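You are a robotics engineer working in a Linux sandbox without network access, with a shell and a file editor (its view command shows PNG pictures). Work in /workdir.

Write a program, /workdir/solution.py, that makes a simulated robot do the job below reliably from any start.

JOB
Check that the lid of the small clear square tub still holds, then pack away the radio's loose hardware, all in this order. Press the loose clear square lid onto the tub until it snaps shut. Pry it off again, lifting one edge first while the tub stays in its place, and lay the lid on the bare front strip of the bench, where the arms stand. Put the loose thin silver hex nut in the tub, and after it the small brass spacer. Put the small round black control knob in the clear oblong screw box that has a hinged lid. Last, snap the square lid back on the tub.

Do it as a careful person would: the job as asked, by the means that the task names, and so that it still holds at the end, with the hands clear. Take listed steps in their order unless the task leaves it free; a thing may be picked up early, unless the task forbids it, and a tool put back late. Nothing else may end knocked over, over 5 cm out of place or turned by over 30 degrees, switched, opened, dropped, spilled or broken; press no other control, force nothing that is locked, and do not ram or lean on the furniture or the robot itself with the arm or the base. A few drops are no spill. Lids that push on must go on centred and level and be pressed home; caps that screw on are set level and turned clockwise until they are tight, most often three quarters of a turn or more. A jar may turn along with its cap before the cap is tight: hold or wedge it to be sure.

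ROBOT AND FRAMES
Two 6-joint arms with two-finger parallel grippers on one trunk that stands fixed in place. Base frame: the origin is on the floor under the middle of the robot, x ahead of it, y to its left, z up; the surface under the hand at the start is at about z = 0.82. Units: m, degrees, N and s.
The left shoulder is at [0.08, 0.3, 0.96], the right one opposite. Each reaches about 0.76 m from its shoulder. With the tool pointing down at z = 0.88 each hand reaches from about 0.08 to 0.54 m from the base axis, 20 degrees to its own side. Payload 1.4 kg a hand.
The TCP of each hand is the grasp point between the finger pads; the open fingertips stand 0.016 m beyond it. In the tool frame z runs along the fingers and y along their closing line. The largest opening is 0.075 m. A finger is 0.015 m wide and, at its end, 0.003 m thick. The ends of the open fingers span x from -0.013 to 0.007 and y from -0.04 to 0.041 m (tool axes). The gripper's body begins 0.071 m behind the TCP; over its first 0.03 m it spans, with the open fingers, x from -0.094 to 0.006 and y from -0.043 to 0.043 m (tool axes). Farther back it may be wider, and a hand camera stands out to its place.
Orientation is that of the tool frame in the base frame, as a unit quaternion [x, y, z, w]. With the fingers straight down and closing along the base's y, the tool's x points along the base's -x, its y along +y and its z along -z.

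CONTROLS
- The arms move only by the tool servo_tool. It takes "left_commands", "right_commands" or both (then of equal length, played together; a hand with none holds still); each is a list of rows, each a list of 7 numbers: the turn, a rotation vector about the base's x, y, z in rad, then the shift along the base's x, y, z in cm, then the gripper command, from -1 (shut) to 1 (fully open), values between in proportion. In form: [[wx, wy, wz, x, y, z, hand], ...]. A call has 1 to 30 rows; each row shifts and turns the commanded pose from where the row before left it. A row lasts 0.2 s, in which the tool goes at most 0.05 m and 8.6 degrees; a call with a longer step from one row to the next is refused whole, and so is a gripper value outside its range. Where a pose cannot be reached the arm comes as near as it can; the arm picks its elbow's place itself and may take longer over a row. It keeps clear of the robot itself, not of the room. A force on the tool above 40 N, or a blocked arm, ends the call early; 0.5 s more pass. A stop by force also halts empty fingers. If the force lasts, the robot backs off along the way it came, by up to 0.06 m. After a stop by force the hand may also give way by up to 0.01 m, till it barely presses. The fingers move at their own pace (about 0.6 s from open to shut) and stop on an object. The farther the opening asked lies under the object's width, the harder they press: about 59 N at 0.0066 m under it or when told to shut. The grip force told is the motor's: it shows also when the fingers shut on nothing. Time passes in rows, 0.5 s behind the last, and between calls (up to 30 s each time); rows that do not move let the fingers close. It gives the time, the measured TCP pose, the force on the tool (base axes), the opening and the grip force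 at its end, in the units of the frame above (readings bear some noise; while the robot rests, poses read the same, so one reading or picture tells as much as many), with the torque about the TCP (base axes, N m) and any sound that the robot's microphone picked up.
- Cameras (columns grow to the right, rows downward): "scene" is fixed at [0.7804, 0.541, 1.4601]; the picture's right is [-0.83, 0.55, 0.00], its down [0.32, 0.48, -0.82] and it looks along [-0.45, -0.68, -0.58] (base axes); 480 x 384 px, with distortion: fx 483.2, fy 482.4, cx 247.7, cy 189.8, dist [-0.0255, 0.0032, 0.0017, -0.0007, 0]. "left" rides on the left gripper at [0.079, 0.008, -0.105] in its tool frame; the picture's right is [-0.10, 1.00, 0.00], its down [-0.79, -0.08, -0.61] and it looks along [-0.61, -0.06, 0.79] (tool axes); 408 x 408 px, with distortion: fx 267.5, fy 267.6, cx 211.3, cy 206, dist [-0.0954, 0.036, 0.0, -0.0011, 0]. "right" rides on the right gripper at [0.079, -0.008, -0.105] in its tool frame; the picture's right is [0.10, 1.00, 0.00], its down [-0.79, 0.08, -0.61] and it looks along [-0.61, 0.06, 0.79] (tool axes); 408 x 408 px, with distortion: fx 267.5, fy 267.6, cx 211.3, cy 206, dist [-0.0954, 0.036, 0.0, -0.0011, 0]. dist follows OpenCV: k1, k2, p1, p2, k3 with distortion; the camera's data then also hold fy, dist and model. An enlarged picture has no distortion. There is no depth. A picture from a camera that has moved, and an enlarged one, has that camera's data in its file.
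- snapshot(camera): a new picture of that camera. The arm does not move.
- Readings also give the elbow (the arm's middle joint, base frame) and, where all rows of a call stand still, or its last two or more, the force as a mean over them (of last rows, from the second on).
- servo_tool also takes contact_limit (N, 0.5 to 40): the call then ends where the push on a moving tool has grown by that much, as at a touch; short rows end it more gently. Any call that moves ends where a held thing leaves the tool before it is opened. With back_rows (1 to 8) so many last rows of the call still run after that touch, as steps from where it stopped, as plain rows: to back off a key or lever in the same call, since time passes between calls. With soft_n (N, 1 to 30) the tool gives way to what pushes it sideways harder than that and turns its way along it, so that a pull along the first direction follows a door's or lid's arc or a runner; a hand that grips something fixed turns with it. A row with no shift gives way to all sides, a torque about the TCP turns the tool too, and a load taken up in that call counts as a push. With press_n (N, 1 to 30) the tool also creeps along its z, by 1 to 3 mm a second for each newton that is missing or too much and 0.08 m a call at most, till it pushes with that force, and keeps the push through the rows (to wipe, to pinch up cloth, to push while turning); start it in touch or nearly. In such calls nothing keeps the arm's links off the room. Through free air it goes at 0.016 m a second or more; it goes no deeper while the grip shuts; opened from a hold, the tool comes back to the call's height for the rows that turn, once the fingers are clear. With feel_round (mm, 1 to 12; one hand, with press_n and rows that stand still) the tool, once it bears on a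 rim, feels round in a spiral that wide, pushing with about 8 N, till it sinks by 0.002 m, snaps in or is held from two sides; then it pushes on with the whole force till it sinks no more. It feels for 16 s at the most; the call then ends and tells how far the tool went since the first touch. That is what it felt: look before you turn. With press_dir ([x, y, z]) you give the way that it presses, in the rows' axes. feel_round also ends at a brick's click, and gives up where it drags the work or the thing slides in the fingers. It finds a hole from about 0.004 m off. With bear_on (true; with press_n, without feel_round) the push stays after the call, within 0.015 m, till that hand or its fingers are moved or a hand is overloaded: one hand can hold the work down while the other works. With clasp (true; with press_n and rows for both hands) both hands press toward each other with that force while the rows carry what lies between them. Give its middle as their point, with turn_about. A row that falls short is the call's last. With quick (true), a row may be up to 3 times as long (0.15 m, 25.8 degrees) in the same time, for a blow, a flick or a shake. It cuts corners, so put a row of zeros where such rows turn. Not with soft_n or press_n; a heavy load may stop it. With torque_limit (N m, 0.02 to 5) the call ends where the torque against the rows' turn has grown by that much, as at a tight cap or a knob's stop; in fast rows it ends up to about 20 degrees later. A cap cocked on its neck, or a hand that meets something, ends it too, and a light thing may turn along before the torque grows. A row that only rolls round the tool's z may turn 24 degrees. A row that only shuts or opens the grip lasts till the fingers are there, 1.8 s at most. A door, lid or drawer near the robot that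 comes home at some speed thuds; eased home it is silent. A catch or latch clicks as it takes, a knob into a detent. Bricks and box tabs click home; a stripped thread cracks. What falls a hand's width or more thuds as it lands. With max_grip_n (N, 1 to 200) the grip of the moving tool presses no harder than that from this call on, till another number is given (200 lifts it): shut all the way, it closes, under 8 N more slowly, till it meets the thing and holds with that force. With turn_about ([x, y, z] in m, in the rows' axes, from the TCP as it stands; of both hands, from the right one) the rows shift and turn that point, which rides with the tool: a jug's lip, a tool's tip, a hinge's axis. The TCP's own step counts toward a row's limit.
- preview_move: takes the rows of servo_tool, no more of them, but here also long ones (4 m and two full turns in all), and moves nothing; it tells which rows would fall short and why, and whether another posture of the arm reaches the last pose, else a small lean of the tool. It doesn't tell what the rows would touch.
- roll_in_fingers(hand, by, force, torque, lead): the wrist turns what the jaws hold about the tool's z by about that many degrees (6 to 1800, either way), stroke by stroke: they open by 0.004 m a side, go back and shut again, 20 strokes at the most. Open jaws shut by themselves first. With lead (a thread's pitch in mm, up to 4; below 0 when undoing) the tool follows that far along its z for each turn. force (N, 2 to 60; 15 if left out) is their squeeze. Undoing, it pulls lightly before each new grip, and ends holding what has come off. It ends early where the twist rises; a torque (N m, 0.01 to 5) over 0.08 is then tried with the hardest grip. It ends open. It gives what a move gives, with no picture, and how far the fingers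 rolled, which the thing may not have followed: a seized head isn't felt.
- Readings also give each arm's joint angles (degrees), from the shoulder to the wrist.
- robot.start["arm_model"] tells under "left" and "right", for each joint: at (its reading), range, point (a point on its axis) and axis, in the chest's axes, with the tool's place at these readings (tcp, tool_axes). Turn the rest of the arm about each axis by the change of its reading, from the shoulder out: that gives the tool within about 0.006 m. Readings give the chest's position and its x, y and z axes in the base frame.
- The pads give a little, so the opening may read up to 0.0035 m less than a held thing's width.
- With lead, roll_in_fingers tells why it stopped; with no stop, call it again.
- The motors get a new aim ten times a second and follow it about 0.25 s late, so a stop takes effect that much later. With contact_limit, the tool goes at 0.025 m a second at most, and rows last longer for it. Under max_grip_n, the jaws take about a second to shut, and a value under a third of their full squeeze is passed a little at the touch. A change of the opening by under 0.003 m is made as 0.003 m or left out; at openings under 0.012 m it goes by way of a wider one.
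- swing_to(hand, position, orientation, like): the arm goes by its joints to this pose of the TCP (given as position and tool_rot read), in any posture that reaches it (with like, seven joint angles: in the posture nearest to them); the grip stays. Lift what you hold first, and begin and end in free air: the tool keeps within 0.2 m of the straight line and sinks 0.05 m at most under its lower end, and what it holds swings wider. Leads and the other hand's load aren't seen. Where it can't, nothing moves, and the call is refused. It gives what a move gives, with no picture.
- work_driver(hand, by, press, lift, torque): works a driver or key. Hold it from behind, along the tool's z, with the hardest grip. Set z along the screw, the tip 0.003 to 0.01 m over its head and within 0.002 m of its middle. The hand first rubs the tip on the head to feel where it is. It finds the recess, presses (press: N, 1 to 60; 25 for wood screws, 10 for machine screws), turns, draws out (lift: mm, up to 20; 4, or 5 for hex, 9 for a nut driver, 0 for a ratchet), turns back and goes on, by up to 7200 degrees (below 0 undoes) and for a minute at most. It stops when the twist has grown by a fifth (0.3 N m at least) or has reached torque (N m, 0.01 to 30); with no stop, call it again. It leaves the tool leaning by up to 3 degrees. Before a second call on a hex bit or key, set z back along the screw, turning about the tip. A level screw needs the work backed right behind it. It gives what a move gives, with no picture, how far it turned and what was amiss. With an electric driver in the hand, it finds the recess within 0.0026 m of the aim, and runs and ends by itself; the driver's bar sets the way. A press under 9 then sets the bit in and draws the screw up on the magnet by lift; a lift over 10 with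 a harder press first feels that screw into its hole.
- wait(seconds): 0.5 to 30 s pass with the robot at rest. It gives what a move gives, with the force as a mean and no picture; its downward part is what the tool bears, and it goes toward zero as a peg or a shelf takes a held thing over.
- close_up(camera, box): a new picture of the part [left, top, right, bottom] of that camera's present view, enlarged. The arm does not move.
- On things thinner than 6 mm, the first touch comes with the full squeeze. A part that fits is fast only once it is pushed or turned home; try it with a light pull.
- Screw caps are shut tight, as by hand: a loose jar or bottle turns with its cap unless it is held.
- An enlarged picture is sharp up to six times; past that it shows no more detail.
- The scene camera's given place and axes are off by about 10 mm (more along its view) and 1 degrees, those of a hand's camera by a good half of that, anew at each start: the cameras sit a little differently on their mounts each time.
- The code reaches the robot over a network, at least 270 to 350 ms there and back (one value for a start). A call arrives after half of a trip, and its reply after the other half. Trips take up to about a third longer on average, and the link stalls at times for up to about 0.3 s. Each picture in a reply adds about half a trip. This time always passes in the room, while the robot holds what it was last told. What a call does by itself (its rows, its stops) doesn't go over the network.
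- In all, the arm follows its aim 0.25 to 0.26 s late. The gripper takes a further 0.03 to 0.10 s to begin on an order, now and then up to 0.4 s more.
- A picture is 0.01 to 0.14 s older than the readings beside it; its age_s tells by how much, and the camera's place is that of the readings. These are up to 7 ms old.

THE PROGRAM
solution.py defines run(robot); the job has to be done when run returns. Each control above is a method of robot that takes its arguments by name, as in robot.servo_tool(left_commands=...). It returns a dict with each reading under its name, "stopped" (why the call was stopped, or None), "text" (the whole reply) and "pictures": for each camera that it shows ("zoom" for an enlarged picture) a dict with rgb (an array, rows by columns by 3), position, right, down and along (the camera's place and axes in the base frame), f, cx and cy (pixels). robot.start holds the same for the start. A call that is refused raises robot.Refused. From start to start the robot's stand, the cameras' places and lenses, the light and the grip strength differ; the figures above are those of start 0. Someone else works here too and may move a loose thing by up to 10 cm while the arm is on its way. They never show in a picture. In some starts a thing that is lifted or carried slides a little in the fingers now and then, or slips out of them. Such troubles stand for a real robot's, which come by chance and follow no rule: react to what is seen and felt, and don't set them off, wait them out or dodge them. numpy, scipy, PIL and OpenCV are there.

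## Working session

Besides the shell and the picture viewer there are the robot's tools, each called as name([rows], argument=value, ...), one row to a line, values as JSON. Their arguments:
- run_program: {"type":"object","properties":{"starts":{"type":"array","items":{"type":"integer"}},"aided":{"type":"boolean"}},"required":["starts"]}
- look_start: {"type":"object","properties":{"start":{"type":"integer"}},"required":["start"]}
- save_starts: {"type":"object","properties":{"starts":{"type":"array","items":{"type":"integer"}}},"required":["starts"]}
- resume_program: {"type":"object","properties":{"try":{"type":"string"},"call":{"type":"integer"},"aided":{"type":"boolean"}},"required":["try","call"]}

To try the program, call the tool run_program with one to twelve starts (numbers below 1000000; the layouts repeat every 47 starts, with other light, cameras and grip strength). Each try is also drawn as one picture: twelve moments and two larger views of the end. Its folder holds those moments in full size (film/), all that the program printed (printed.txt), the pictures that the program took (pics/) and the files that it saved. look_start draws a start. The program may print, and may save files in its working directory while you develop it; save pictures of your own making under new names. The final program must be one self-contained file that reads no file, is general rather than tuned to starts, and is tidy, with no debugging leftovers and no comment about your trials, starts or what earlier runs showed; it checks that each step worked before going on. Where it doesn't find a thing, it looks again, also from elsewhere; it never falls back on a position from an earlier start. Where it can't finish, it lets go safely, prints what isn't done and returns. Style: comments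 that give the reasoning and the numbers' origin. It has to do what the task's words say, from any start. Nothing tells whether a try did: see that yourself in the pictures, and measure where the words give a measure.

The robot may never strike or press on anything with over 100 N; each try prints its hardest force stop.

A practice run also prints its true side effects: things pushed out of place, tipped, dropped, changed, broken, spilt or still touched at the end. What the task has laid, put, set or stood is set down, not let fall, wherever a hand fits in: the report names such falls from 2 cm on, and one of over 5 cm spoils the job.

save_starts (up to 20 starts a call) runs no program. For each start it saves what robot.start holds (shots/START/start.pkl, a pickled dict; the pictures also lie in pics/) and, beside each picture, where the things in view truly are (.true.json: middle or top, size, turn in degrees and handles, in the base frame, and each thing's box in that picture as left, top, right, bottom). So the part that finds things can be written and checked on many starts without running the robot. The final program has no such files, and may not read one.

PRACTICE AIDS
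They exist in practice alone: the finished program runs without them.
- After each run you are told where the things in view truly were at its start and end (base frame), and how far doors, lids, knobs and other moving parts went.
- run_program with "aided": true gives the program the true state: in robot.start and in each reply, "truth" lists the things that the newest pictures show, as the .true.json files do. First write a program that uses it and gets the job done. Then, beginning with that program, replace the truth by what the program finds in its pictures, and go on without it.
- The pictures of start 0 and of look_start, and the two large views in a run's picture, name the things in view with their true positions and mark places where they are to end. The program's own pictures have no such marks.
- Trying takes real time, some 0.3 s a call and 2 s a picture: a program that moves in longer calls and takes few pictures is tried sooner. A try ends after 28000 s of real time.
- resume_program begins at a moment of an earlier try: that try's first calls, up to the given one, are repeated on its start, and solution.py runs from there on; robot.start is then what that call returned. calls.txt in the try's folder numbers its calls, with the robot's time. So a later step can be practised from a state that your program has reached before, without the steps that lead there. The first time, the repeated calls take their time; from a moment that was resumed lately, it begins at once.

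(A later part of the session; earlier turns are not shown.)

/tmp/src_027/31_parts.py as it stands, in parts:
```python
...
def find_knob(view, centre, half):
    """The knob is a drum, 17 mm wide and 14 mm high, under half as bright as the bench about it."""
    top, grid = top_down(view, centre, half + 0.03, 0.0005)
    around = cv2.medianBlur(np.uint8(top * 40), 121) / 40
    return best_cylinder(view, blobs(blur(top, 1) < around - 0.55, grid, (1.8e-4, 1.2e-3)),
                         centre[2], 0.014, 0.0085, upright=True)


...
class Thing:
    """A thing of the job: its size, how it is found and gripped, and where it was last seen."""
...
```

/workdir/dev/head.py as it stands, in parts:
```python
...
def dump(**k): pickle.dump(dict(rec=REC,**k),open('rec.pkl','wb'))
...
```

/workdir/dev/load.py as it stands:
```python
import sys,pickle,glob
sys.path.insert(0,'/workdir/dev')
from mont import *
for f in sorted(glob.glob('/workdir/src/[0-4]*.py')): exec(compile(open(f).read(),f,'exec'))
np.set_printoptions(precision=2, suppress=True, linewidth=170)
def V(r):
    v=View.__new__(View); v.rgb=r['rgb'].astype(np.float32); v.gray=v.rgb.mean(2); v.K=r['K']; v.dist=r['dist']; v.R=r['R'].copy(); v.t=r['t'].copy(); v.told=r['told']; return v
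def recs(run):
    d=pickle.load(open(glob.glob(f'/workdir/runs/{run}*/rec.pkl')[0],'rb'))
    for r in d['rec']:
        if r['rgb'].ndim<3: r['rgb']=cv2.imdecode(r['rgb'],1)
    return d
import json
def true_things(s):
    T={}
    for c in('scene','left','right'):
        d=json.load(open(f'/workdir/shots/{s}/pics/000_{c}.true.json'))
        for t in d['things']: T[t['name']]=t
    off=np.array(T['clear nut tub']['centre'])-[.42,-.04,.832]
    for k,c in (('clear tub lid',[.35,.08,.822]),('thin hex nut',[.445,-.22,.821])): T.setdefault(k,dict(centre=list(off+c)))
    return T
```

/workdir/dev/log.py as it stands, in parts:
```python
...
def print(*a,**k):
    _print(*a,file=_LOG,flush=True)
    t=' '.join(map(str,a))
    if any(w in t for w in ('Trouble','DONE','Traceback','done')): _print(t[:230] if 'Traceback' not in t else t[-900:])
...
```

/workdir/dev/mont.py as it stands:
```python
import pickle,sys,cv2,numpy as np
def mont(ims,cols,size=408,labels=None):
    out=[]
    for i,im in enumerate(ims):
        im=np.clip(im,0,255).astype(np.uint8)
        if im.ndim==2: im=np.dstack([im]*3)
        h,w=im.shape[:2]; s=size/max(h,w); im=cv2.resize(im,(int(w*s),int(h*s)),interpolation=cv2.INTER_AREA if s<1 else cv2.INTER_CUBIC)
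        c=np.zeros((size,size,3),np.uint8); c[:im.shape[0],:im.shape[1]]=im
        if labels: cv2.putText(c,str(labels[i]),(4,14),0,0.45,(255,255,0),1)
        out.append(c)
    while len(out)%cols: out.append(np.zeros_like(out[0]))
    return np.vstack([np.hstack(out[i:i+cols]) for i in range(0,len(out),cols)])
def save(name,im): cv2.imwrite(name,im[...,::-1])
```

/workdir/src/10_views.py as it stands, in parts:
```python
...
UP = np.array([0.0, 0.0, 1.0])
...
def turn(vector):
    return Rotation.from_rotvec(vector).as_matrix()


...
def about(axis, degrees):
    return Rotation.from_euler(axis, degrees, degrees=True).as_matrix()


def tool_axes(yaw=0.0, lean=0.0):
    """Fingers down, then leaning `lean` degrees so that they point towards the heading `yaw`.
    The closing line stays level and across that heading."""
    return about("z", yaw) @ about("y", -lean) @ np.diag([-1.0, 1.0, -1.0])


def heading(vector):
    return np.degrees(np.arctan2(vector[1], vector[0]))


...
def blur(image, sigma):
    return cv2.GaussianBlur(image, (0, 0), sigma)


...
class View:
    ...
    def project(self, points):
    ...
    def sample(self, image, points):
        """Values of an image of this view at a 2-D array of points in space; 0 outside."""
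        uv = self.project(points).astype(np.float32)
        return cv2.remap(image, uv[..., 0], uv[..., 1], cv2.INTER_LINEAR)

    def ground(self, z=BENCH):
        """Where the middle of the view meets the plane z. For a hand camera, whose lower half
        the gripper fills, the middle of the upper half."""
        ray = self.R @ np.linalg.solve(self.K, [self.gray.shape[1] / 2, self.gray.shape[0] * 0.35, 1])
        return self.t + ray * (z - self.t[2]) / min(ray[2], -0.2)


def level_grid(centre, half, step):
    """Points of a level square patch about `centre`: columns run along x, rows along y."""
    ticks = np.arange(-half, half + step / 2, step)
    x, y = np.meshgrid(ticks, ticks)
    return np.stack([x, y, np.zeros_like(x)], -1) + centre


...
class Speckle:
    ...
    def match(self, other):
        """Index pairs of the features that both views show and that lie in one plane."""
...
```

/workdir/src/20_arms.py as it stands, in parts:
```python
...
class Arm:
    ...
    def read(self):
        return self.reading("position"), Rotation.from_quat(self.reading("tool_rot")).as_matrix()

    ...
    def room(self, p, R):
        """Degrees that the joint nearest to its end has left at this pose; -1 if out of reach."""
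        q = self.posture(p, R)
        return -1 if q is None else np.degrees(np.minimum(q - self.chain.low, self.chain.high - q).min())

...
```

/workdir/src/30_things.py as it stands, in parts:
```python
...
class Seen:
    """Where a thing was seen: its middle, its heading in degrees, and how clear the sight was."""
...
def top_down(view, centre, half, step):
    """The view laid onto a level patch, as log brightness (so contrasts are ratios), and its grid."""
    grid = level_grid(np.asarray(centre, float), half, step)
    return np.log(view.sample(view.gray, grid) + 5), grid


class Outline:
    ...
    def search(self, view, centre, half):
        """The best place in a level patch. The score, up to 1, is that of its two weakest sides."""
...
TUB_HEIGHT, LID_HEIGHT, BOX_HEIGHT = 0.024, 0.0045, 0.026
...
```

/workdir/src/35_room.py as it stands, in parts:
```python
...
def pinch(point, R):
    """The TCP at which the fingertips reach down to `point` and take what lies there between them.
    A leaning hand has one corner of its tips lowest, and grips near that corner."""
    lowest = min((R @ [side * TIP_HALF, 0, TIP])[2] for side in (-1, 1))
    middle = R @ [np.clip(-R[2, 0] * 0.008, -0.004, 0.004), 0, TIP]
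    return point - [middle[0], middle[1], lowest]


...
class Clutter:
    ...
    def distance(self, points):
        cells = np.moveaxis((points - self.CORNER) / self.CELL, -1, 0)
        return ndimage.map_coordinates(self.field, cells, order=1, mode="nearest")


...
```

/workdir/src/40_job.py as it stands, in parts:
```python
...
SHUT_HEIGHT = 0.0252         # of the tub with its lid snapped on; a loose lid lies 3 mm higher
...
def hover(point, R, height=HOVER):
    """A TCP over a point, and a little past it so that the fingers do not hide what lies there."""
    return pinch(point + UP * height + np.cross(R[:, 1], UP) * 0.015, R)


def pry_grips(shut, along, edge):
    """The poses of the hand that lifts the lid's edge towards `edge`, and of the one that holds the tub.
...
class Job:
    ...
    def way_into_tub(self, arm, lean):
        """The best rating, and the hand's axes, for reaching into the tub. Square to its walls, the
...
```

View /workdir/m0.png

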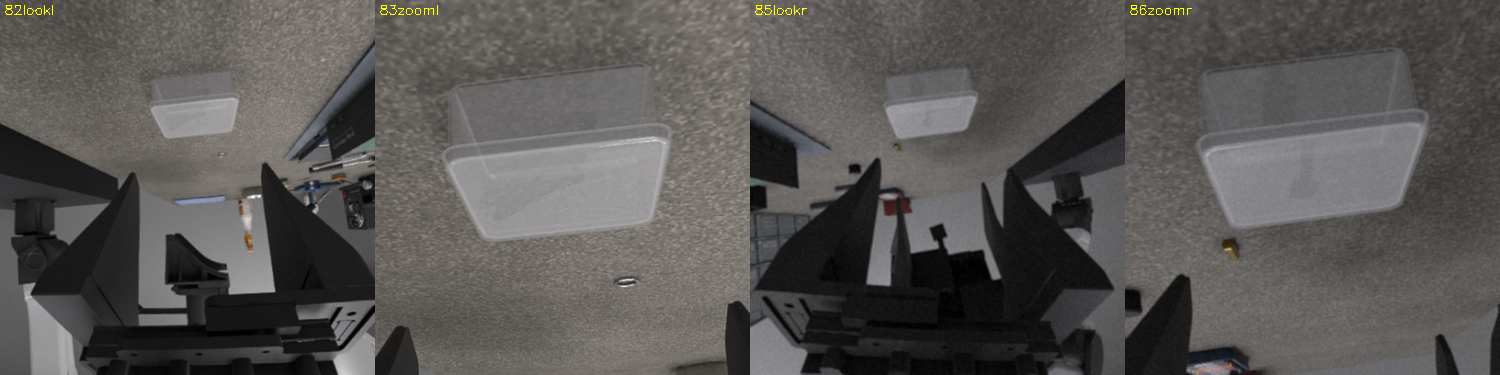

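```bash
cd /workdir; for d in runs/02[5-9]* runs/030*; do f=$d/printed.txt; awk '/STEP 3/,/STEP 4/' $f | grep -E "see nut|grip 0" | sed -E 's/ +/ /g; s/rise0.0//; s/ z\[.*//; s/F \[.*//' | cut -c1-100 | tr '\n' '|' | sed "s|^|${d:5} |"; echo; done | grep "see" | cut -c1-330
```

```text
027_start24  #125 214s see nut ok 0.93 [ 447.2 -218.2 822. ] y0.6  [true [ 445. -220. 821.] y-90.0 t0| #138 236s see nut ok 0.93 [ 447.1 -218.3 822. ] y0.5  [true [ 445. -220. 821.] y-90.0 t0| #146 251s grip 0 gap 0.0 r [ 443.3 -217.2 838.4] h1 l20 tip1.3 | #156 267s see nut ok 0.90 [ 449.7 -217.5 822. ] y0.3  [true [ 447. -219.
027_start3  #214 350s see nut ok 0.92 [ 492.6 -217.1 822. ] y-1.1  [true [ 495. -220. 821.] y-90.0 t0| #221 363s grip 0 gap 12.9 r [ 491.4 -214.8 836.3] h-1 l21 tip-0.8 | #238 381s see nut NO 0.54 [456.1 -36.5 822. ] y-29.7  [true [455. -40. 822.] y-59.0 t0| #238 381s see nut NO 0.55 [456.1 -36.8 822. ] y24.7  [true [455. -40. 8
029_start5  #128 229s see nut ok 0.89 [ 392.8 -269.8 822. ] y-0.3  [true [ 395. -270. 821.] y-90.0 t0| #135 243s grip 0 gap 13.3 r [ 393.6 -271.3 836.3] h-1 l10 tip-0.5 | #150 261s see nut NO 0.54 [353.6 -87. 822. ] y29.4  [true [354. -87. 822.] y-120.0 t0| #150 261s see nut NO 0.35 [351.5 -54.3 822. ] y14.5  [true [354. -87. 82
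029_start7  #135 228s see nut ok 0.91 [ 448.2 -165.7 822. ] y-0.1  [true [ 445. -170. 821.] y-90.0 t0| #140 239s grip 0 gap 13.1 r [ 446.3 -166.6 836. ] h-0 l20 tip-1.1 | #155 255s see nut ok 0.68 [411.7 19.7 822. ] y28.2  [true [406. 16. 822.] y-122.0 t0|
030_start11  #123 224s see nut ok 0.88 [ 445.6 -264.5 822. ] y-0.5  [true [ 445. -270. 821.] y-90.0 t0| #130 238s grip 0 gap 13.0 r [ 445.2 -262.1 835.5] h0 l11 tip-1.3 | #145 257s see nut NO 0.50 [409.1 -89.3 822. ] y29.8  [true [407. -95. 822.] y-60.0 t0| #145 257s see nut NO 0.47 [409.3 -89.6 822. ] y27.7  [true [407. -95. 82
030_start13  #132 232s see nut ok 0.95 [ 510.3 -220.6 822. ] y1.8  [true [ 495. -220. 821.] y-90.0 t0| #137 243s grip 0 gap 15.0 r [ 509. -219.7 837.4] h2 l31 tip0.6 |
030_start14  #121 220s see nut ok 0.90 [ 447.2 -222.3 822. ] y0.6  [true [ 445. -220. 821.] y-90.0 t0| #128 234s grip 0 gap 13.0 r [ 448. -221.4 835.9] h1 l11 tip-0.9 | #144 252s see nut NO 0.34 [414.9 -47.1 822. ] y28.9  [true [413. -44. 822.] y-121.0 t0| #144 252s see nut NO 0.40 [414.9 -47.3 822. ] y28.0  [true [413. -44. 822
030_start6  #132 239s see nut ok 0.92 [ 444.9 -271.8 822. ] y-0.1  [true [ 445. -270. 821.] y-90.0 t0| #137 251s grip 0 gap 12.9 r [ 444.9 -270.8 836.3] h-0 l10 tip-0.5 | #152 269s see nut NO 0.48 [ 408.3 -100.7 822. ] y-27.9  [true [408. -99. 822.] y-58.0 t0| #152 269s see nut NO 0.55 [ 408.3 -101. 822. ] y-29.4  [true [408. -9
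030_start8  #167 297s see nut ok 0.93 [ 502.6 -220.5 822. ] y1.1  [true [ 495. -220. 821.] y-90.0 t0| #173 309s grip 0 gap 13.0 r [ 501.5 -221. 839.2] h1 l31 tip2.5 | #189 326s see nut NO 0.54 [546. -70. 822.] y-26.6  [true [540. -70. 822.] y-118.0 t0| #189 326s see nut NO 0.59 [546.2 -70.2 822. ] y-24.8  [true [540. -70. 822.] 
```

```bash
cd /workdir; for r in 030_start14 030_start6 030_start8 030_start11 029_start5; do awk '/STEP 3/,/STEP 4/' runs/$r/printed.txt | grep -E "see nut" | tail -n +2| cut -c1-70; done; cat > dev/nutv.py <<'E'
exec(open('/workdir/dev/load.py').read())
import re
ims=[];tags=[]
for run,c in (('030_start14',144),('030_start6',152),('030_start8',189),('030_start11',145),('029_start5',150)):
    for r in recs(run)['rec']:
        n=int(re.match(r'\d+',r['tag'])[0])
        if c<=n<=c+1 and 'zoom' in r['tag']: ims.append(r['rgb']); tags.append(run[4:]+' '+r['tag'])
save('/workdir/m0.png',mont(ims,5,300,tags))
E
python3 dev/nutv.py
```

```text
   #144 252s see nut NO 0.34 [414.9 -47.1 822. ] y28.9 rise0.0 [true [
   #144 252s see nut NO 0.40 [414.9 -47.3 822. ] y28.0 rise0.0 [true [
   #145 252s see nut NO 0.32 [ 491.9 -121.6  822. ] y12.4 rise0.0 [tru
   #147 260s see nut NO 0.52 [413.6 -46.6 822. ] y28.9 rise0.0 [true [
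   #148 260s see nut NO 0.53 [413.5 -46.4 822. ] y-26.7 rise0.0 [true 
   #149 260s see nut NO 0.33 [ 491.8 -121.6  822. ] y10.5 rise0.0 [tru
   #150 260s see nut NO 0.34 [256.6 222.3 822. ] y-26.9 rise0.0 [true 
   #151 260s see nut NO 0.34 [434.7 -56.  822. ] y12.0 rise0.0 [true [
   #152 260s see nut NO 0.31 [ 484.5 -244.   822. ] y21.8 rise0.0 [tru
   #153 260s see nut NO 0.32 [670.8 293.7 822. ] y1.4 rise0.0 [true [4
   #156 269s see nut ok 0.78 [415.2 -46.8 822. ] y28.5 rise0.0 [true [
   #152 269s see nut NO 0.48 [ 408.3 -100.7  822. ] y-27.9 rise0.0 [tr
   #152 269s see nut NO 0.55 [ 408.3 -101.   822. ] y-29.4 rise0.0 [tr
   #153 269s see nut NO 0.31 [ 390.5 -230.7  822. ] y-12.4 rise0.0 [tr
   #155 276s see nut NO 0.35 [ 408.5 -102.3  822. ] y-28.3 rise0.0 [tr
   #156 276s see nut NO 0.42 [ 408.4 -102.5  822. ] y-29.6 rise0.0 [tr
   #157 276s see nut NO 0.38 [ 248.5 -174.4  822. ] y1.4 rise0.0 [true
   #158 276s see nut NO 0.28 [402.7 141.3 822. ] y-0.9 rise0.0 [true [
   #159 276s see nut NO 0.29 [458.4  -2.9 822. ] y18.5 rise0.0 [true [
   #160 276s see nut NO 0.32 [ 480.9 -292.   822. ] y24.1 rise0.0 [tru
   #161 276s see nut NO 0.30 [669.6 245.7 822. ] y0.7 rise0.0 [true [4
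   #164 284s see nut ok 0.81 [ 408.6 -100.7  822. ] y-28.9 rise0.0 [tr
   #189 326s see nut NO 0.54 [546. -70. 822.] y-26.6 rise0.0 [true [54
   #189 326s see nut NO 0.59 [546.2 -70.2 822. ] y-24.8 rise0.0 [true 
   #190 326s see nut NO 0.28 [ 545.3 -118.7  822. ] y10.7 rise0.0 [tru
   #192 334s see nut ok 0.67 [543.8 -69.8 822. ] y-26.7 rise0.0 [true 
   #145 257s see nut NO 0.50 [409.1 -89.3 822. ] y29.8 rise0.0 [true [
   #145 257s see nut NO 0.47 [409.3 -89.6 822. ] y27.7 rise0.0 [true [
   #146 257s see nut NO 0.44 [407.8 -88.5 822. ] y27.9 rise0.0 [true [
   #148 265s see nut NO 0.44 [407.8 -88.5 822. ] y29.0 rise0.0 [true [
   #149 265s see nut NO 0.34 [407.8 -88.7 822. ] y25.5 rise0.0 [true [
   #150 265s see nut NO 0.49 [408.1 -88.3 822. ] y29.9 rise0.0 [true [
   #151 265s see nut NO 0.31 [306.4  67.2 822. ] y16.3 rise0.0 [true [
   #152 265s see nut NO 0.32 [541.5 133.  822. ] y-4.1 rise0.0 [true [
   #153 265s see nut NO 0.34 [ 482.4 -286.9  822. ] y-25.1 rise0.0 [tr
   #154 265s see nut NO 0.35 [675.9 247.8 822. ] y-0.4 rise0.0 [true [
   #157 274s see nut ok 0.63 [409.4 -89.  822. ] y29.5 rise0.0 [true [
   #150 261s see nut NO 0.54 [353.6 -87.  822. ] y29.4 rise0.0 [true [
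   #150 261s see nut NO 0.35 [351.5 -54.3 822. ] y14.5 rise0.0 [true [
   #151 261s see nut NO 0.33 [ 261.1 -138.4  822. ] y3.1 rise0.0 [true
   #154 267s see nut NO 0.41 [353.3 -86.7 822. ] y27.3 rise0.0 [true [
   #154 267s see nut NO 0.54 [353.4 -87.1 822. ] y26.8 rise0.0 [true [
   #157 270s see nut ok 0.77 [354.2 -86.7 822. ] y29.1 rise0.0 [true [
```

View /workdir/m0.png

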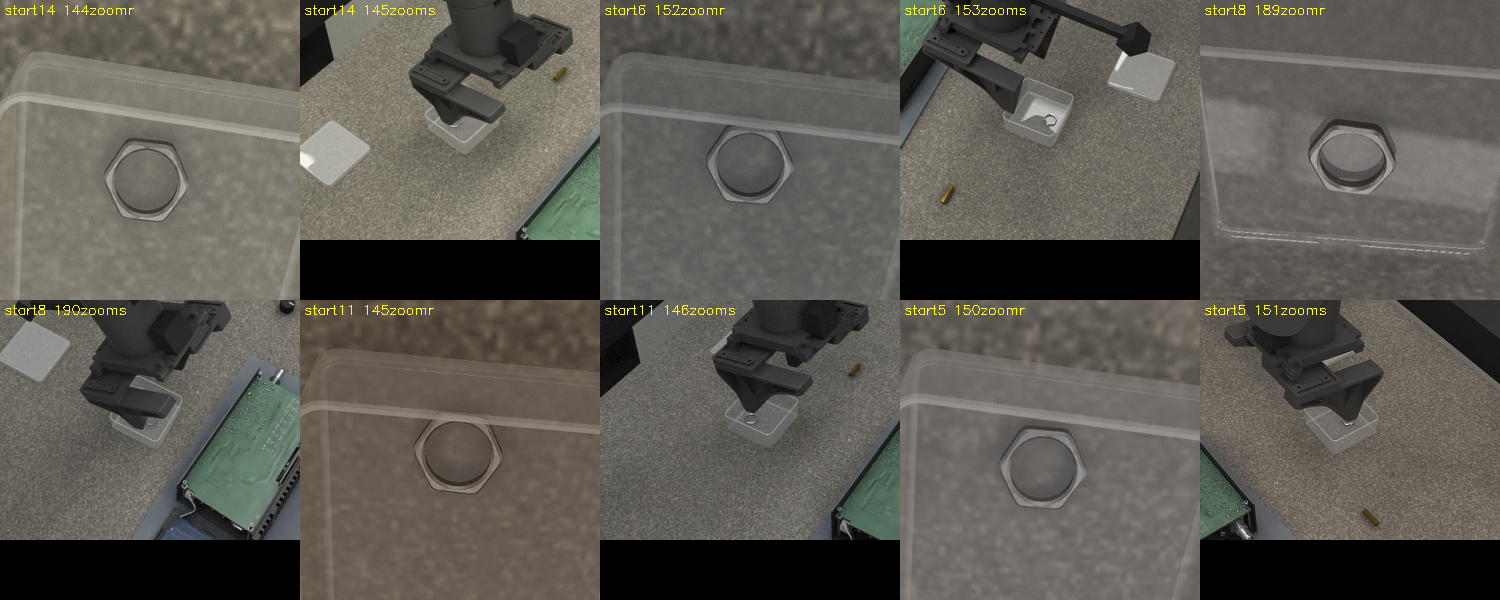

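```bash
cd /workdir; cat > dev/nutd.py <<'E'
exec(open('/workdir/dev/load.py').read())
import re,os
if not os.path.exists('/tmp/nutset.pkl'):
    S=[]
    for run in ('030_start14','030_start6','030_start8','030_start11','029_start5','029_start7','030_start13','027_start3'):
        txt=open(f'runs/{run}/printed.txt').read()
        calls={int(c) for c in re.findall(r'#(\d+) \d+s see nut',txt)}
        R=recs(run)['rec']
        for r in R:
            n=int(re.match(r'\d+',r['tag'])[0]); t=r['truth'].get('thin hex nut')
            if t and (n in calls or n+1 in calls): S.append((run,r['tag'],{k:r[k] for k in('rgb','K','dist','R','t','told')},np.array(t['centre'])))
    pickle.dump(S,open('/tmp/nutset.pkl','wb'))
S=pickle.load(open('/tmp/nutset.pkl','rb'))
step=.0003
def variants(view,centre,half):
    top,grid=top_down(view,centre,half+.01,step); out={}
    def sh(im,radius,a): return np.roll(im,np.round(-radius/step*np.array([np.sin(a),np.cos(a)])).astype(int),(0,1))
    A=np.radians(np.arange(0,360,15))
    t=blur(top,1.2); t8=blur(top,.8)
    out['old']=np.mean([np.clip((sh(t,.0068,a)-np.maximum(sh(t,.005,a),sh(t,.009,a)))/.1,-1,1) for a in A],0)
    out['c04']=np.mean([np.clip((sh(t,.0068,a)-np.maximum(sh(t,.005,a),sh(t,.009,a)))/.04,-1,1) for a in A],0)
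    lo=cv2.erode(t8,cv2.getStructuringElement(cv2.MORPH_ELLIPSE,(5,5)))
    out['min']=np.mean([np.clip((sh(t8,.0066,a)-np.maximum(sh(lo,.0054,a),sh(lo,.008,a))-.08)/.1,-1,1) for a in A],0)
    out['c06']=np.mean([np.clip((sh(t8,.0067,a)-np.maximum(np.minimum(sh(t8,.005,a),sh(t8,.0057,a)),np.minimum(sh(t8,.0078,a),sh(t8,.009,a)))-.02)/.06,-1,1) for a in A],0)
    return {k:blur(v,1) for k,v in out.items()},grid
for run,tag,r,c in S:
    v=V(r); g=v.ground(.822); c=np.r_[c[:2],.822]; uv=v.project(c); vis=0<uv[0]<v.gray.shape[1] and 0<uv[1]<v.gray.shape[0]
    o,grid=variants(v,g,.13); near=np.linalg.norm(grid-c,axis=2)<.02
    print(run[4:],tag,'tub' if c[1]>-.13 else 'bench',' '.join(f"{k} {s[near].max() if vis and near.any() else np.nan:.2f}/{s[~near].max():.2f}" for k,s in o.items()))
E
time python3 dev/nutd.py > /tmp/o.txt; grep -v nan /tmp/o.txt | sort -k3,3 -s | cut -c1-100; python3 - <<'E'
import re,numpy as np
L=open('/tmp/o.txt').read().split('\n')[:-1]
N=np.array([[float(x) for x in re.findall(r'/(-?[\d.]+)',l)] for l in L]); print(len(N),np.sort(N,0)[-6:])
E
```

```text
start14 120lookr bench old 0.94/0.31 c04 0.95/0.40 min 0.96/-0.06 c06 0.98/0.28
start14 121zoomr bench old 0.89/0.18 c04 0.90/0.26 min 0.95/-0.10 c06 0.95/0.19
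start6 131lookr bench old 0.92/0.28 c04 0.93/0.42 min 0.94/-0.03 c06 0.96/0.28
start6 132zoomr bench old 0.91/0.18 c04 0.92/0.21 min 0.97/-0.03 c06 0.97/0.19
start8 166lookr bench old 0.95/0.29 c04 0.96/0.39 min 0.97/-0.07 c06 0.97/0.24
start8 167zoomr bench old 0.93/0.25 c04 0.93/0.28 min 0.96/0.10 c06 0.97/0.34
start11 122lookr bench old 0.92/0.32 c04 0.93/0.42 min 0.95/0.04 c06 0.97/0.32
start11 123zoomr bench old 0.88/0.12 c04 0.89/0.18 min 0.96/-0.04 c06 0.96/0.18
start5 127lookr bench old 0.95/0.31 c04 0.95/0.40 min 0.96/-0.09 c06 0.97/0.29
start5 128zoomr bench old 0.89/0.15 c04 0.90/0.22 min 0.94/-0.06 c06 0.94/0.14
start7 134lookr bench old 0.96/0.29 c04 0.97/0.50 min 0.98/-0.03 c06 0.97/0.25
start7 135zoomr bench old 0.90/0.13 c04 0.90/0.19 min 0.97/-0.06 c06 0.96/0.20
start13 131lookr bench old 0.98/0.30 c04 0.98/0.42 min 0.97/-0.03 c06 0.98/0.26
start13 132zoomr bench old 0.95/0.34 c04 0.96/0.42 min 0.97/0.06 c06 0.98/0.39
start3 213lookr bench old 0.96/0.33 c04 0.97/0.43 min 0.98/-0.04 c06 0.97/0.34
start3 214zoomr bench old 0.92/0.13 c04 0.92/0.17 min 0.97/-0.09 c06 0.97/0.17
start14 143lookr tub old 0.40/0.30 c04 0.41/0.43 min 0.36/-0.03 c06 0.47/0.27
start14 144zoomr tub old 0.34/0.17 c04 0.37/0.20 min 0.56/-0.08 c06 0.56/0.18
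start14 145zooms tub old 0.15/0.32 c04 0.14/0.40 min -0.09/-0.01 c06 0.06/0.32
start14 147zooms tub old 0.51/0.34 c04 0.59/0.40 min 0.36/-0.01 c06 0.58/0.29
start14 148zooms tub old 0.53/0.34 c04 0.64/0.41 min 0.36/-0.01 c06 0.63/0.30
start14 149zooms tub old 0.44/0.33 c04 0.51/0.35 min 0.15/-0.03 c06 0.47/0.29
start14 151zooms tub old 0.46/0.34 c04 0.54/0.42 min 0.23/0.41 c06 0.53/0.33
start14 152zooms tub old 0.74/0.34 c04 0.84/0.37 min 0.45/-0.01 c06 0.83/0.29
start14 155lookr tub old 0.95/0.35 c04 0.97/0.38 min 0.87/0.02 c06 0.97/0.24
start14 156zoomr tub old 0.80/0.17 c04 0.82/0.22 min 0.80/0.00 c06 0.85/0.25
start6 151lookr tub old 0.55/0.34 c04 0.58/0.41 min 0.39/0.06 c06 0.63/0.28
start6 152zoomr tub old 0.47/0.14 c04 0.50/0.17 min 0.43/-0.15 c06 0.61/0.06
start6 153zooms tub old 0.16/0.31 c04 0.11/0.41 min 0.10/0.05 c06 0.15/0.36
start6 155zooms tub old 0.36/0.32 c04 0.43/0.37 min 0.30/0.11 c06 0.55/0.34
start6 156zooms tub old 0.42/0.29 c04 0.52/0.39 min 0.28/0.08 c06 0.58/0.34
start6 157zooms tub old 0.04/0.38 c04 -0.01/0.42 min -0.35/0.03 c06 -0.07/0.36
start6 158zooms tub old 0.45/0.30 c04 0.53/0.41 min 0.33/0.14 c06 0.63/0.31
start6 163lookr tub old 0.85/0.28 c04 0.94/0.48 min 0.58/-0.07 c06 0.91/0.23
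start6 164zoomr tub old 0.79/0.22 c04 0.82/0.21 min 0.72/-0.07 c06 0.80/0.19
start8 188lookr tub old 0.59/0.30 c04 0.72/0.42 min 0.31/-0.02 c06 0.69/0.26
start8 189zoomr tub old 0.55/0.16 c04 0.63/0.17 min 0.48/-0.19 c06 0.64/0.11
start8 190zooms tub old 0.14/0.31 c04 0.09/0.40 min -0.23/0.09 c06 -0.04/0.35
start8 192zooms tub old 0.67/0.36 c04 0.71/0.41 min 0.73/0.12 c06 0.83/0.32
start11 144lookr tub old 0.47/0.38 c04 0.49/0.46 min 0.41/-0.01 c06 0.60/0.37
start11 145zoomr tub old 0.48/0.16 c04 0.50/0.20 min 0.69/-0.20 c06 0.69/0.05
start11 146zooms tub old 0.44/0.33 c04 0.48/0.41 min 0.37/0.05 c06 0.56/0.35
start11 148zooms tub old 0.44/0.31 c04 0.50/0.37 min 0.37/0.08 c06 0.62/0.31
start11 149zooms tub old 0.23/0.29 c04 0.26/0.36 min 0.12/0.12 c06 0.33/0.32
start11 150zooms tub old 0.49/0.33 c04 0.55/0.40 min 0.45/0.21 c06 0.62/0.35
start11 153zooms tub old 0.52/0.34 c04 0.56/0.50 min 0.40/0.21 c06 0.63/0.35
start11 156lookr tub old 0.63/0.28 c04 0.61/0.40 min 0.66/-0.04 c06 0.75/0.31
start11 157zoomr tub old 0.63/0.11 c04 0.64/0.15 min 0.76/-0.15 c06 0.73/0.16
start5 149lookr tub old 0.19/0.35 c04 0.26/0.42 min 0.10/-0.04 c06 0.41/0.26
start5 150zoomr tub old 0.53/0.16 c04 0.58/0.28 min 0.67/-0.13 c06 0.74/0.10
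start5 151zooms tub old 0.18/0.33 c04 0.20/0.40 min 0.15/0.14 c06 0.26/0.40
start5 153lookr tub old 0.54/0.31 c04 0.56/0.44 min 0.59/0.05 c06 0.67/0.33
start5 154zoomr tub old 0.41/0.16 c04 0.43/0.23 min 0.63/-0.06 c06 0.57/0.22
start5 156lookr tub old 0.79/0.33 c04 0.85/0.40 min 0.54/-0.16 c06 0.85/0.23
start5 157zoomr tub old 0.78/0.21 c04 0.79/0.23 min 0.85/-0.11 c06 0.84/0.19
start7 154lookr tub old 0.72/0.25 c04 0.75/0.40 min 0.67/0.00 c06 0.84/0.19
start7 155zoomr tub old 0.69/0.20 c04 0.72/0.22 min 0.64/-0.25 c06 0.72/0.04
start3 237lookr tub old 0.55/0.28 c04 0.59/0.35 min 0.45/-0.08 c06 0.61/0.18
start3 238zoomr tub old 0.54/0.16 c04 0.58/0.20 min 0.65/-0.05 c06 0.63/0.16
start3 239zooms tub old 0.53/0.32 c04 0.50/0.39 min 0.47/0.03 c06 0.56/0.33
start3 241lookr tub old 0.98/0.26 c04 0.98/0.43 min 0.96/-0.18 c06 0.98/0.21
start3 242zoomr tub old 0.91/0.13 c04 0.92/0.18 min 0.88/-0.11 c06 0.92/0.09
79 [[0.37 0.46 0.39 0.38]
 [0.38 0.48 0.39 0.39]
 [0.38 0.48 0.41 0.4 ]
 [0.39 0.48 0.41 0.4 ]
 [0.39 0.5  0.41 0.43]
 [0.41 0.5  0.52 0.47]]
real	0m25.862s
user	0m23.498s
sys	0m2.483s
```

```bash
cd /workdir; python3 - <<'E'
src=open('dev/nutd.py').read().split("for run,tag,r,c in S:")[0]
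exec(src)
ims=[];tags=[]
for run,tag,r,c in S:
    v=V(r); g=v.ground(.822); c=np.r_[c[:2],.822]
    o,grid=variants(v,g,.13); s=np.where(np.linalg.norm(grid-c,axis=2)<.02,-1,o['min'])
    if s.max()>.2:
        p=grid[np.unravel_index(s.argmax(),s.shape)]; ims.append(v.sample(v.rgb,level_grid(p,.025,.0002)).astype(np.uint8)); tags.append(f"{run[9:]} {tag} {s.max():.2f}")
        print(tags[-1],p)
save('/workdir/m0.png',mont(ims,6,220,tags))
E
```

```text
14 151zooms 0.41 [ 0.64 -0.01  0.82]
6 159zooms 0.41 [ 0.67 -0.13  0.82]
6 160zooms 0.41 [ 0.67 -0.13  0.82]
6 161zooms 0.39 [0.76 0.07 0.82]
8 38zooms 0.28 [ 0.45 -0.06  0.82]
11 150zooms 0.21 [ 0.21 -0.13  0.82]
11 152zooms 0.52 [ 0.64 -0.05  0.82]
11 153zooms 0.21 [ 0.58 -0.17  0.82]
11 154zooms 0.39 [0.55 0.38 0.82]
5 38zooms 0.27 [ 0.5  -0.04  0.82]
```

View /workdir/m0.png

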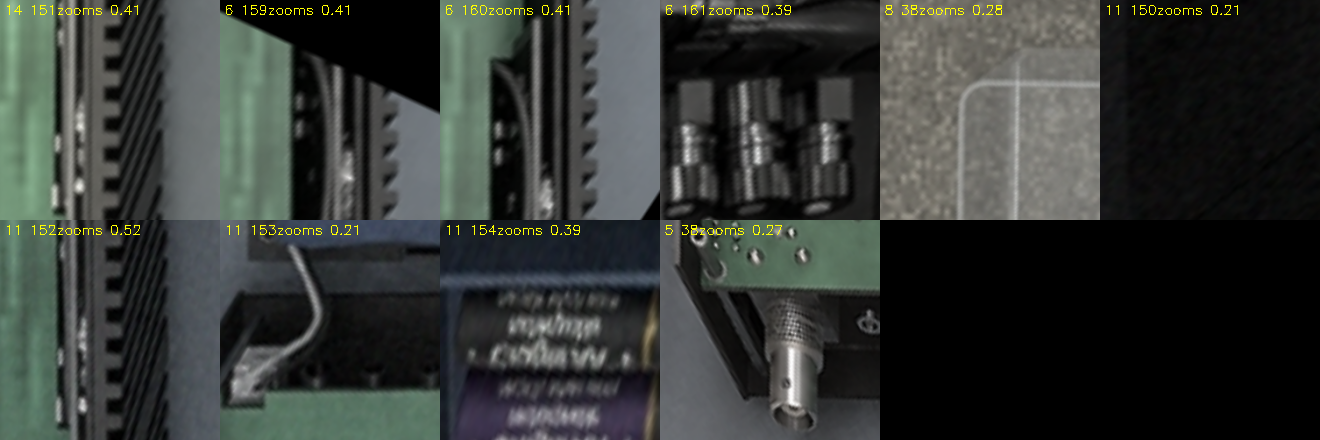

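```bash
cd /workdir; cat > dev/off.py <<'E'
exec(open('/workdir/dev/load.py').read())
class Rob:
    class Refused(Exception): pass
    def __init__(s,n): s.start=pickle.load(open(f'/workdir/shots/{n}/start.pkl','rb'))
class _U(pickle.Unpickler):
    def persistent_load(s,k): return s.robot if k=='robot' else s.robot.start if k=='readings' else globals()[k[2:]]
def ck(run,i):
    u=_U(open(f'/workdir/runs/{run}/s{i}.ck','rb')); u.robot=Rob(int(run.split('start')[1])%47); return u.load()[0]
E
python3 - <<'E'
exec(open('/workdir/dev/off.py').read())
j=ck('030_start8',3); L,Rr=j.arms
for lean in (0,10,15,20,30):
    print(lean,[round(Rr.room(pinch(j.nut.foot,R),R)) for R in (tool_axes(y,lean) for y in (-60,0,60))],[round(Rr.room(hover(j.nut.foot,R),R)) for R in (tool_axes(y,lean) for y in (-60,0,60))], 'tub',j.tub.foot, round(j.way_into_tub(Rr,lean)[0],2))
j=ck('030_start14',2)
def best(x,y,yaw):
    sh=Thing("s",(0.063,0.063,SHUT_HEIGHT),SHUT_HEIGHT,None,0); sh.seen=Seen([x,y,.845],yaw); out=[]
    for side,(li,ho),(a) in product((-1,1),(j.arms,j.arms[::-1]),(90,270)):
        ax=about('z',yaw+a); al,ed=ax[:,0],ax[:,1]*side
        (p,R),h=pry_grips(sh,al,ed); hinge=sh.foot+UP*.024-ed*.03; sp=turn(np.cross(ed,UP)*np.radians(18))
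        g=min(li.room(p,R),ho.room(*h))
        if g>0:
            st=min(a.room(pp+UP*.055,tool_axes(heading(np.cross(RR[:,1],UP)),25)) for a,(pp,RR) in ((li,(p,R)),(ho,h)))
            out.append((min(g,li.room(hinge+sp@(p-hinge)+UP*.003,sp@R),li.room(hinge+sp@(p-hinge)+sp@UP*.028,sp@R)),g,st))
    return max(out) if out else (-1,-1,-1)
for yaw in (0,-8,8):
  print('yaw',yaw)
  for x in (.29,.33,.37,.47,.5,.53,.56):
    print(x,' '.join('%3.0f/%3.0f/%3.0f |'%best(x,y,yaw) for y in (-.19,-.14,-.09,-.04,.01,.06,.11)))
E
```

```text
0 [17, 10, 15] [7, -1, 2] tub [ 0.54 -0.08  0.82] -inf
10 [23, 30, 27] [14, 18, 17] tub [ 0.54 -0.08  0.82] -inf
15 [26, 39, 33] [17, 28, 23] tub [ 0.54 -0.08  0.82] -inf
20 [28, 47, 39] [20, 37, 29] tub [ 0.54 -0.08  0.82] -inf
30 [32, 65, 50] [24, 54, 41] tub [ 0.54 -0.08  0.82] 2.0
yaw 0
0.29  26/ 26/ 33 |  42/ 42/ 40 |  43/ 43/ 44 |  36/ 36/ 47 |  32/ 32/ 45 |  40/ 44/ 46 |  43/ 43/ 43 |
0.33  27/ 27/ 26 |  39/ 39/ 35 |  42/ 42/ 40 |  43/ 44/ 42 |  39/ 39/ 42 |  44/ 44/ 43 |  43/ 43/ 40 |
0.37  26/ 26/ -1 |  37/ 37/ 28 |  42/ 42/ 34 |  43/ 43/ 37 |  44/ 44/ 40 |  43/ 43/ 39 |  40/ 40/ 35 |
0.47  17/ 17/ -1 |  25/ 25/ -1 |  31/ 31/ -1 |  36/ 36/ 19 |  39/ 39/ 23 |  40/ 40/ 20 |  27/ 27/ -1 |
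0.5  -1/ 24/ -1 |  17/ 17/ -1 |  23/ 23/ -1 |  28/ 28/ -1 |  30/ 30/ 15 |  19/ 19/ -1 |  14/ 14/ -1 |
0.53  -1/  7/ -1 |  -1/ 33/ -1 |  -1/ 40/ -1 |  -1/ 44/ -1 |  -1/ 46/ -1 |  -1/ 37/ -1 |  -1/ 32/ -1 |
0.56  -1/ -1/ -1 |  -1/ 16/ -1 |  -1/ 33/ -1 |  -1/ 36/ -1 |  -1/ 29/ -1 |  -1/ 27/ -1 |  -1/ 23/ -1 |
yaw -8
0.29  36/ 36/ 29 |  38/ 38/ 36 |  38/ 38/ 40 |  38/ 41/ 42 |  33/ 33/ 44 |  39/ 43/ 42 |  41/ 41/ 39 |
0.33  36/ 36/ 20 |  42/ 42/ 31 |  44/ 44/ 36 |  46/ 47/ 38 |  42/ 42/ 41 |  43/ 43/ 39 |  36/ 36/ 37 |
0.37  36/ 36/ -1 |  42/ 42/ 23 |  43/ 43/ 30 |  45/ 45/ 33 |  48/ 48/ 34 |  47/ 47/ 36 |  37/ 37/ 34 |
0.47  12/ 36/ -1 |  30/ 30/ -1 |  42/ 42/ -1 |  44/ 44/ 10 |  41/ 41/ 17 |  37/ 41/ 21 |  31/ 31/ -1 |
0.5  -1/ 23/ -1 |  12/ 45/ -1 |  27/ 27/ -1 |  36/ 36/ -1 |  34/ 34/  4 |  30/ 30/ -1 |  24/ 24/ -1 |
0.53  -1/ -1/ -1 |  -1/ 27/ -1 |  -1/ 44/ -1 |  15/ 15/ -1 |  24/ 24/ -1 |  -1/ 39/ -1 |  -1/ 31/ -1 |
0.56  -1/ -1/ -1 |  -1/ -1/ -1 |  -1/ 25/ -1 |  -1/ 39/ -1 |  -1/ 44/ -1 |  -1/ 32/ -1 |  -1/ -1/ -1 |
yaw 8
0.29  17/ 17/ 32 |  31/ 31/ 40 |  42/ 42/ 44 |  36/ 36/ 44 |  35/ 35/ 47 |  41/ 42/ 44 |  41/ 41/ 41 |
0.33  16/ 16/ 29 |  30/ 30/ 38 |  41/ 41/ 41 |  41/ 42/ 43 |  43/ 43/ 44 |  45/ 45/ 40 |  44/ 44/ 37 |
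0.37  16/ 16/  9 |  28/ 28/ 32 |  40/ 40/ 38 |  46/ 46/ 39 |  47/ 47/ 37 |  45/ 45/ 35 |  43/ 43/ 31 |
0.47  -1/ 13/ -1 |  23/ 23/ -1 |  32/ 32/ -1 |  41/ 41/ 22 |  45/ 45/ 19 |  41/ 41/ -1 |  35/ 35/ -1 |
0.5  -1/ 13/ -1 |  -1/ 23/ -1 |  27/ 27/ -1 |  38/ 38/  9 |  38/ 38/ -1 |  34/ 34/ -1 |  23/ 23/ -1 |
0.53  -1/ 13/ -1 |  -1/ 20/ -1 |  -1/ 31/ -1 |  15/ 15/ -1 |  28/ 28/ -1 |  -1/ 49/ -1 |  -1/ 41/ -1 |
0.56  -1/ -1/ -1 |  -1/ -1/ -1 |  -1/ 13/ -1 |  -1/ 33/ -1 |  -1/ 42/ -1 |  -1/ 39/ -1 |  -1/ -1/ -1 |
```

```bash
cd /workdir; cat > dev/knobd.py <<'E'
exec(open('/workdir/dev/off.py').read())
import re
ims=[];tags=[]
for run in ('030_start14','030_start6','030_start8','030_start11','029_start5','029_start7','030_start13'):
    txt=open(f'runs/{run}/printed.txt').read()
    c0=int(re.search(r'#(\d+) \d+s release knob',txt)[1]); c1=int(re.search(r'#(\d+) \d+s === STEP 1',txt)[1])
    m=re.findall(r'see screw box ok \S+ \[(.*?)\] y(\S+)',txt.split('release knob')[0])[-1]; bc=np.array(m[0].split(),float)/1e3
    R=[(int(re.match(r'\d+',r['tag'])[0]),r) for r in recs(run)['rec'] if 'zooms' in r['tag']]
    after=[r for n,r in R if n>c0][0]; before=[r for n,r in R if n<=c1][-3]
    box=Thing("b",(0.081,0.057,BOX_HEIGHT),BOX_HEIGHT,None,0); box.seen=Seen(bc,float(m[1]))
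    c=np.r_[bc[:2],.829]
    (a,grid),(b,_)=top_down(V(after),c,.06,.0005),top_down(V(before),c,.06,.0005)
    k=cv2.getStructuringElement(cv2.MORPH_ELLIPSE,(19,19))
    d=cv2.erode(blur(b-a,2),k); d2=blur(cv2.dilate(d,k),8); _,pk,_,pl=cv2.minMaxLoc(blur(np.maximum(d,0),4)); p=grid[pl[1],pl[0]]
    old=find_knob(V(after),np.r_[bc[:2],.827],.04)
    tk=after['truth']['spare control knob']['centre']; tb=after['truth']['clear screw box']['centre']
    far=np.linalg.norm(grid-p,axis=2)>.02
    print(run,f"peak {pk:.2f} else {blur(np.maximum(d,0),4)[far].max():.2f} rel {(p-bc)[:2]*1e3} true rel {(np.array(tk)-tb)[:2]*1e3} dist {box.distance(np.r_[p[:2],.833])*1e3:.1f} old {old.score:.2f} {(old.centre-bc)[:2]*1e3}")
    for im in (np.exp(b),np.exp(a),np.clip(128-(b-a)*100,0,255)): ims.append(cv2.cvtColor(np.uint8(im),cv2.COLOR_GRAY2RGB)); tags.append(run[9:])
save('/workdir/m0.png',mont(ims,9,166,tags))
E
python3 dev/knobd.py
```

```text
030_start14 peak 3.38 else 2.83 rel [-60.  60.] true rel [-1. 11.] dist 36.7 old 0.94 [-2.39 13.47]
030_start6 peak 0.75 else 0.09 rel [  5.5 -12. ] true rel [ 13. -17.] dist -13.0 old 0.93 [ 11.63 -19.13]
030_start8 peak 3.20 else 3.05 rel [-45.5  60. ] true rel [ 10. -24.] dist 31.2 old 0.76 [  9.29 -20.41]
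030_start11 peak 3.10 else 2.11 rel [-60.  60.] true rel [1. 7.] dist 36.4 old 0.93 [-0.04  7.53]
029_start5 peak 3.13 else 2.92 rel [60. 57.] true rel [15. -1.] dist 46.3 old 0.51 [ 7.8  -5.77]
029_start7 peak 3.13 else 2.10 rel [-60.  60.] true rel [-2. 16.] dist 36.6 old 0.87 [-5.13 22.32]
030_start13 peak 3.35 else 3.18 rel [50. 60.] true rel [ 23. -12.] dist 39.1 old 0.66 [ 31.09 -57.91]
```

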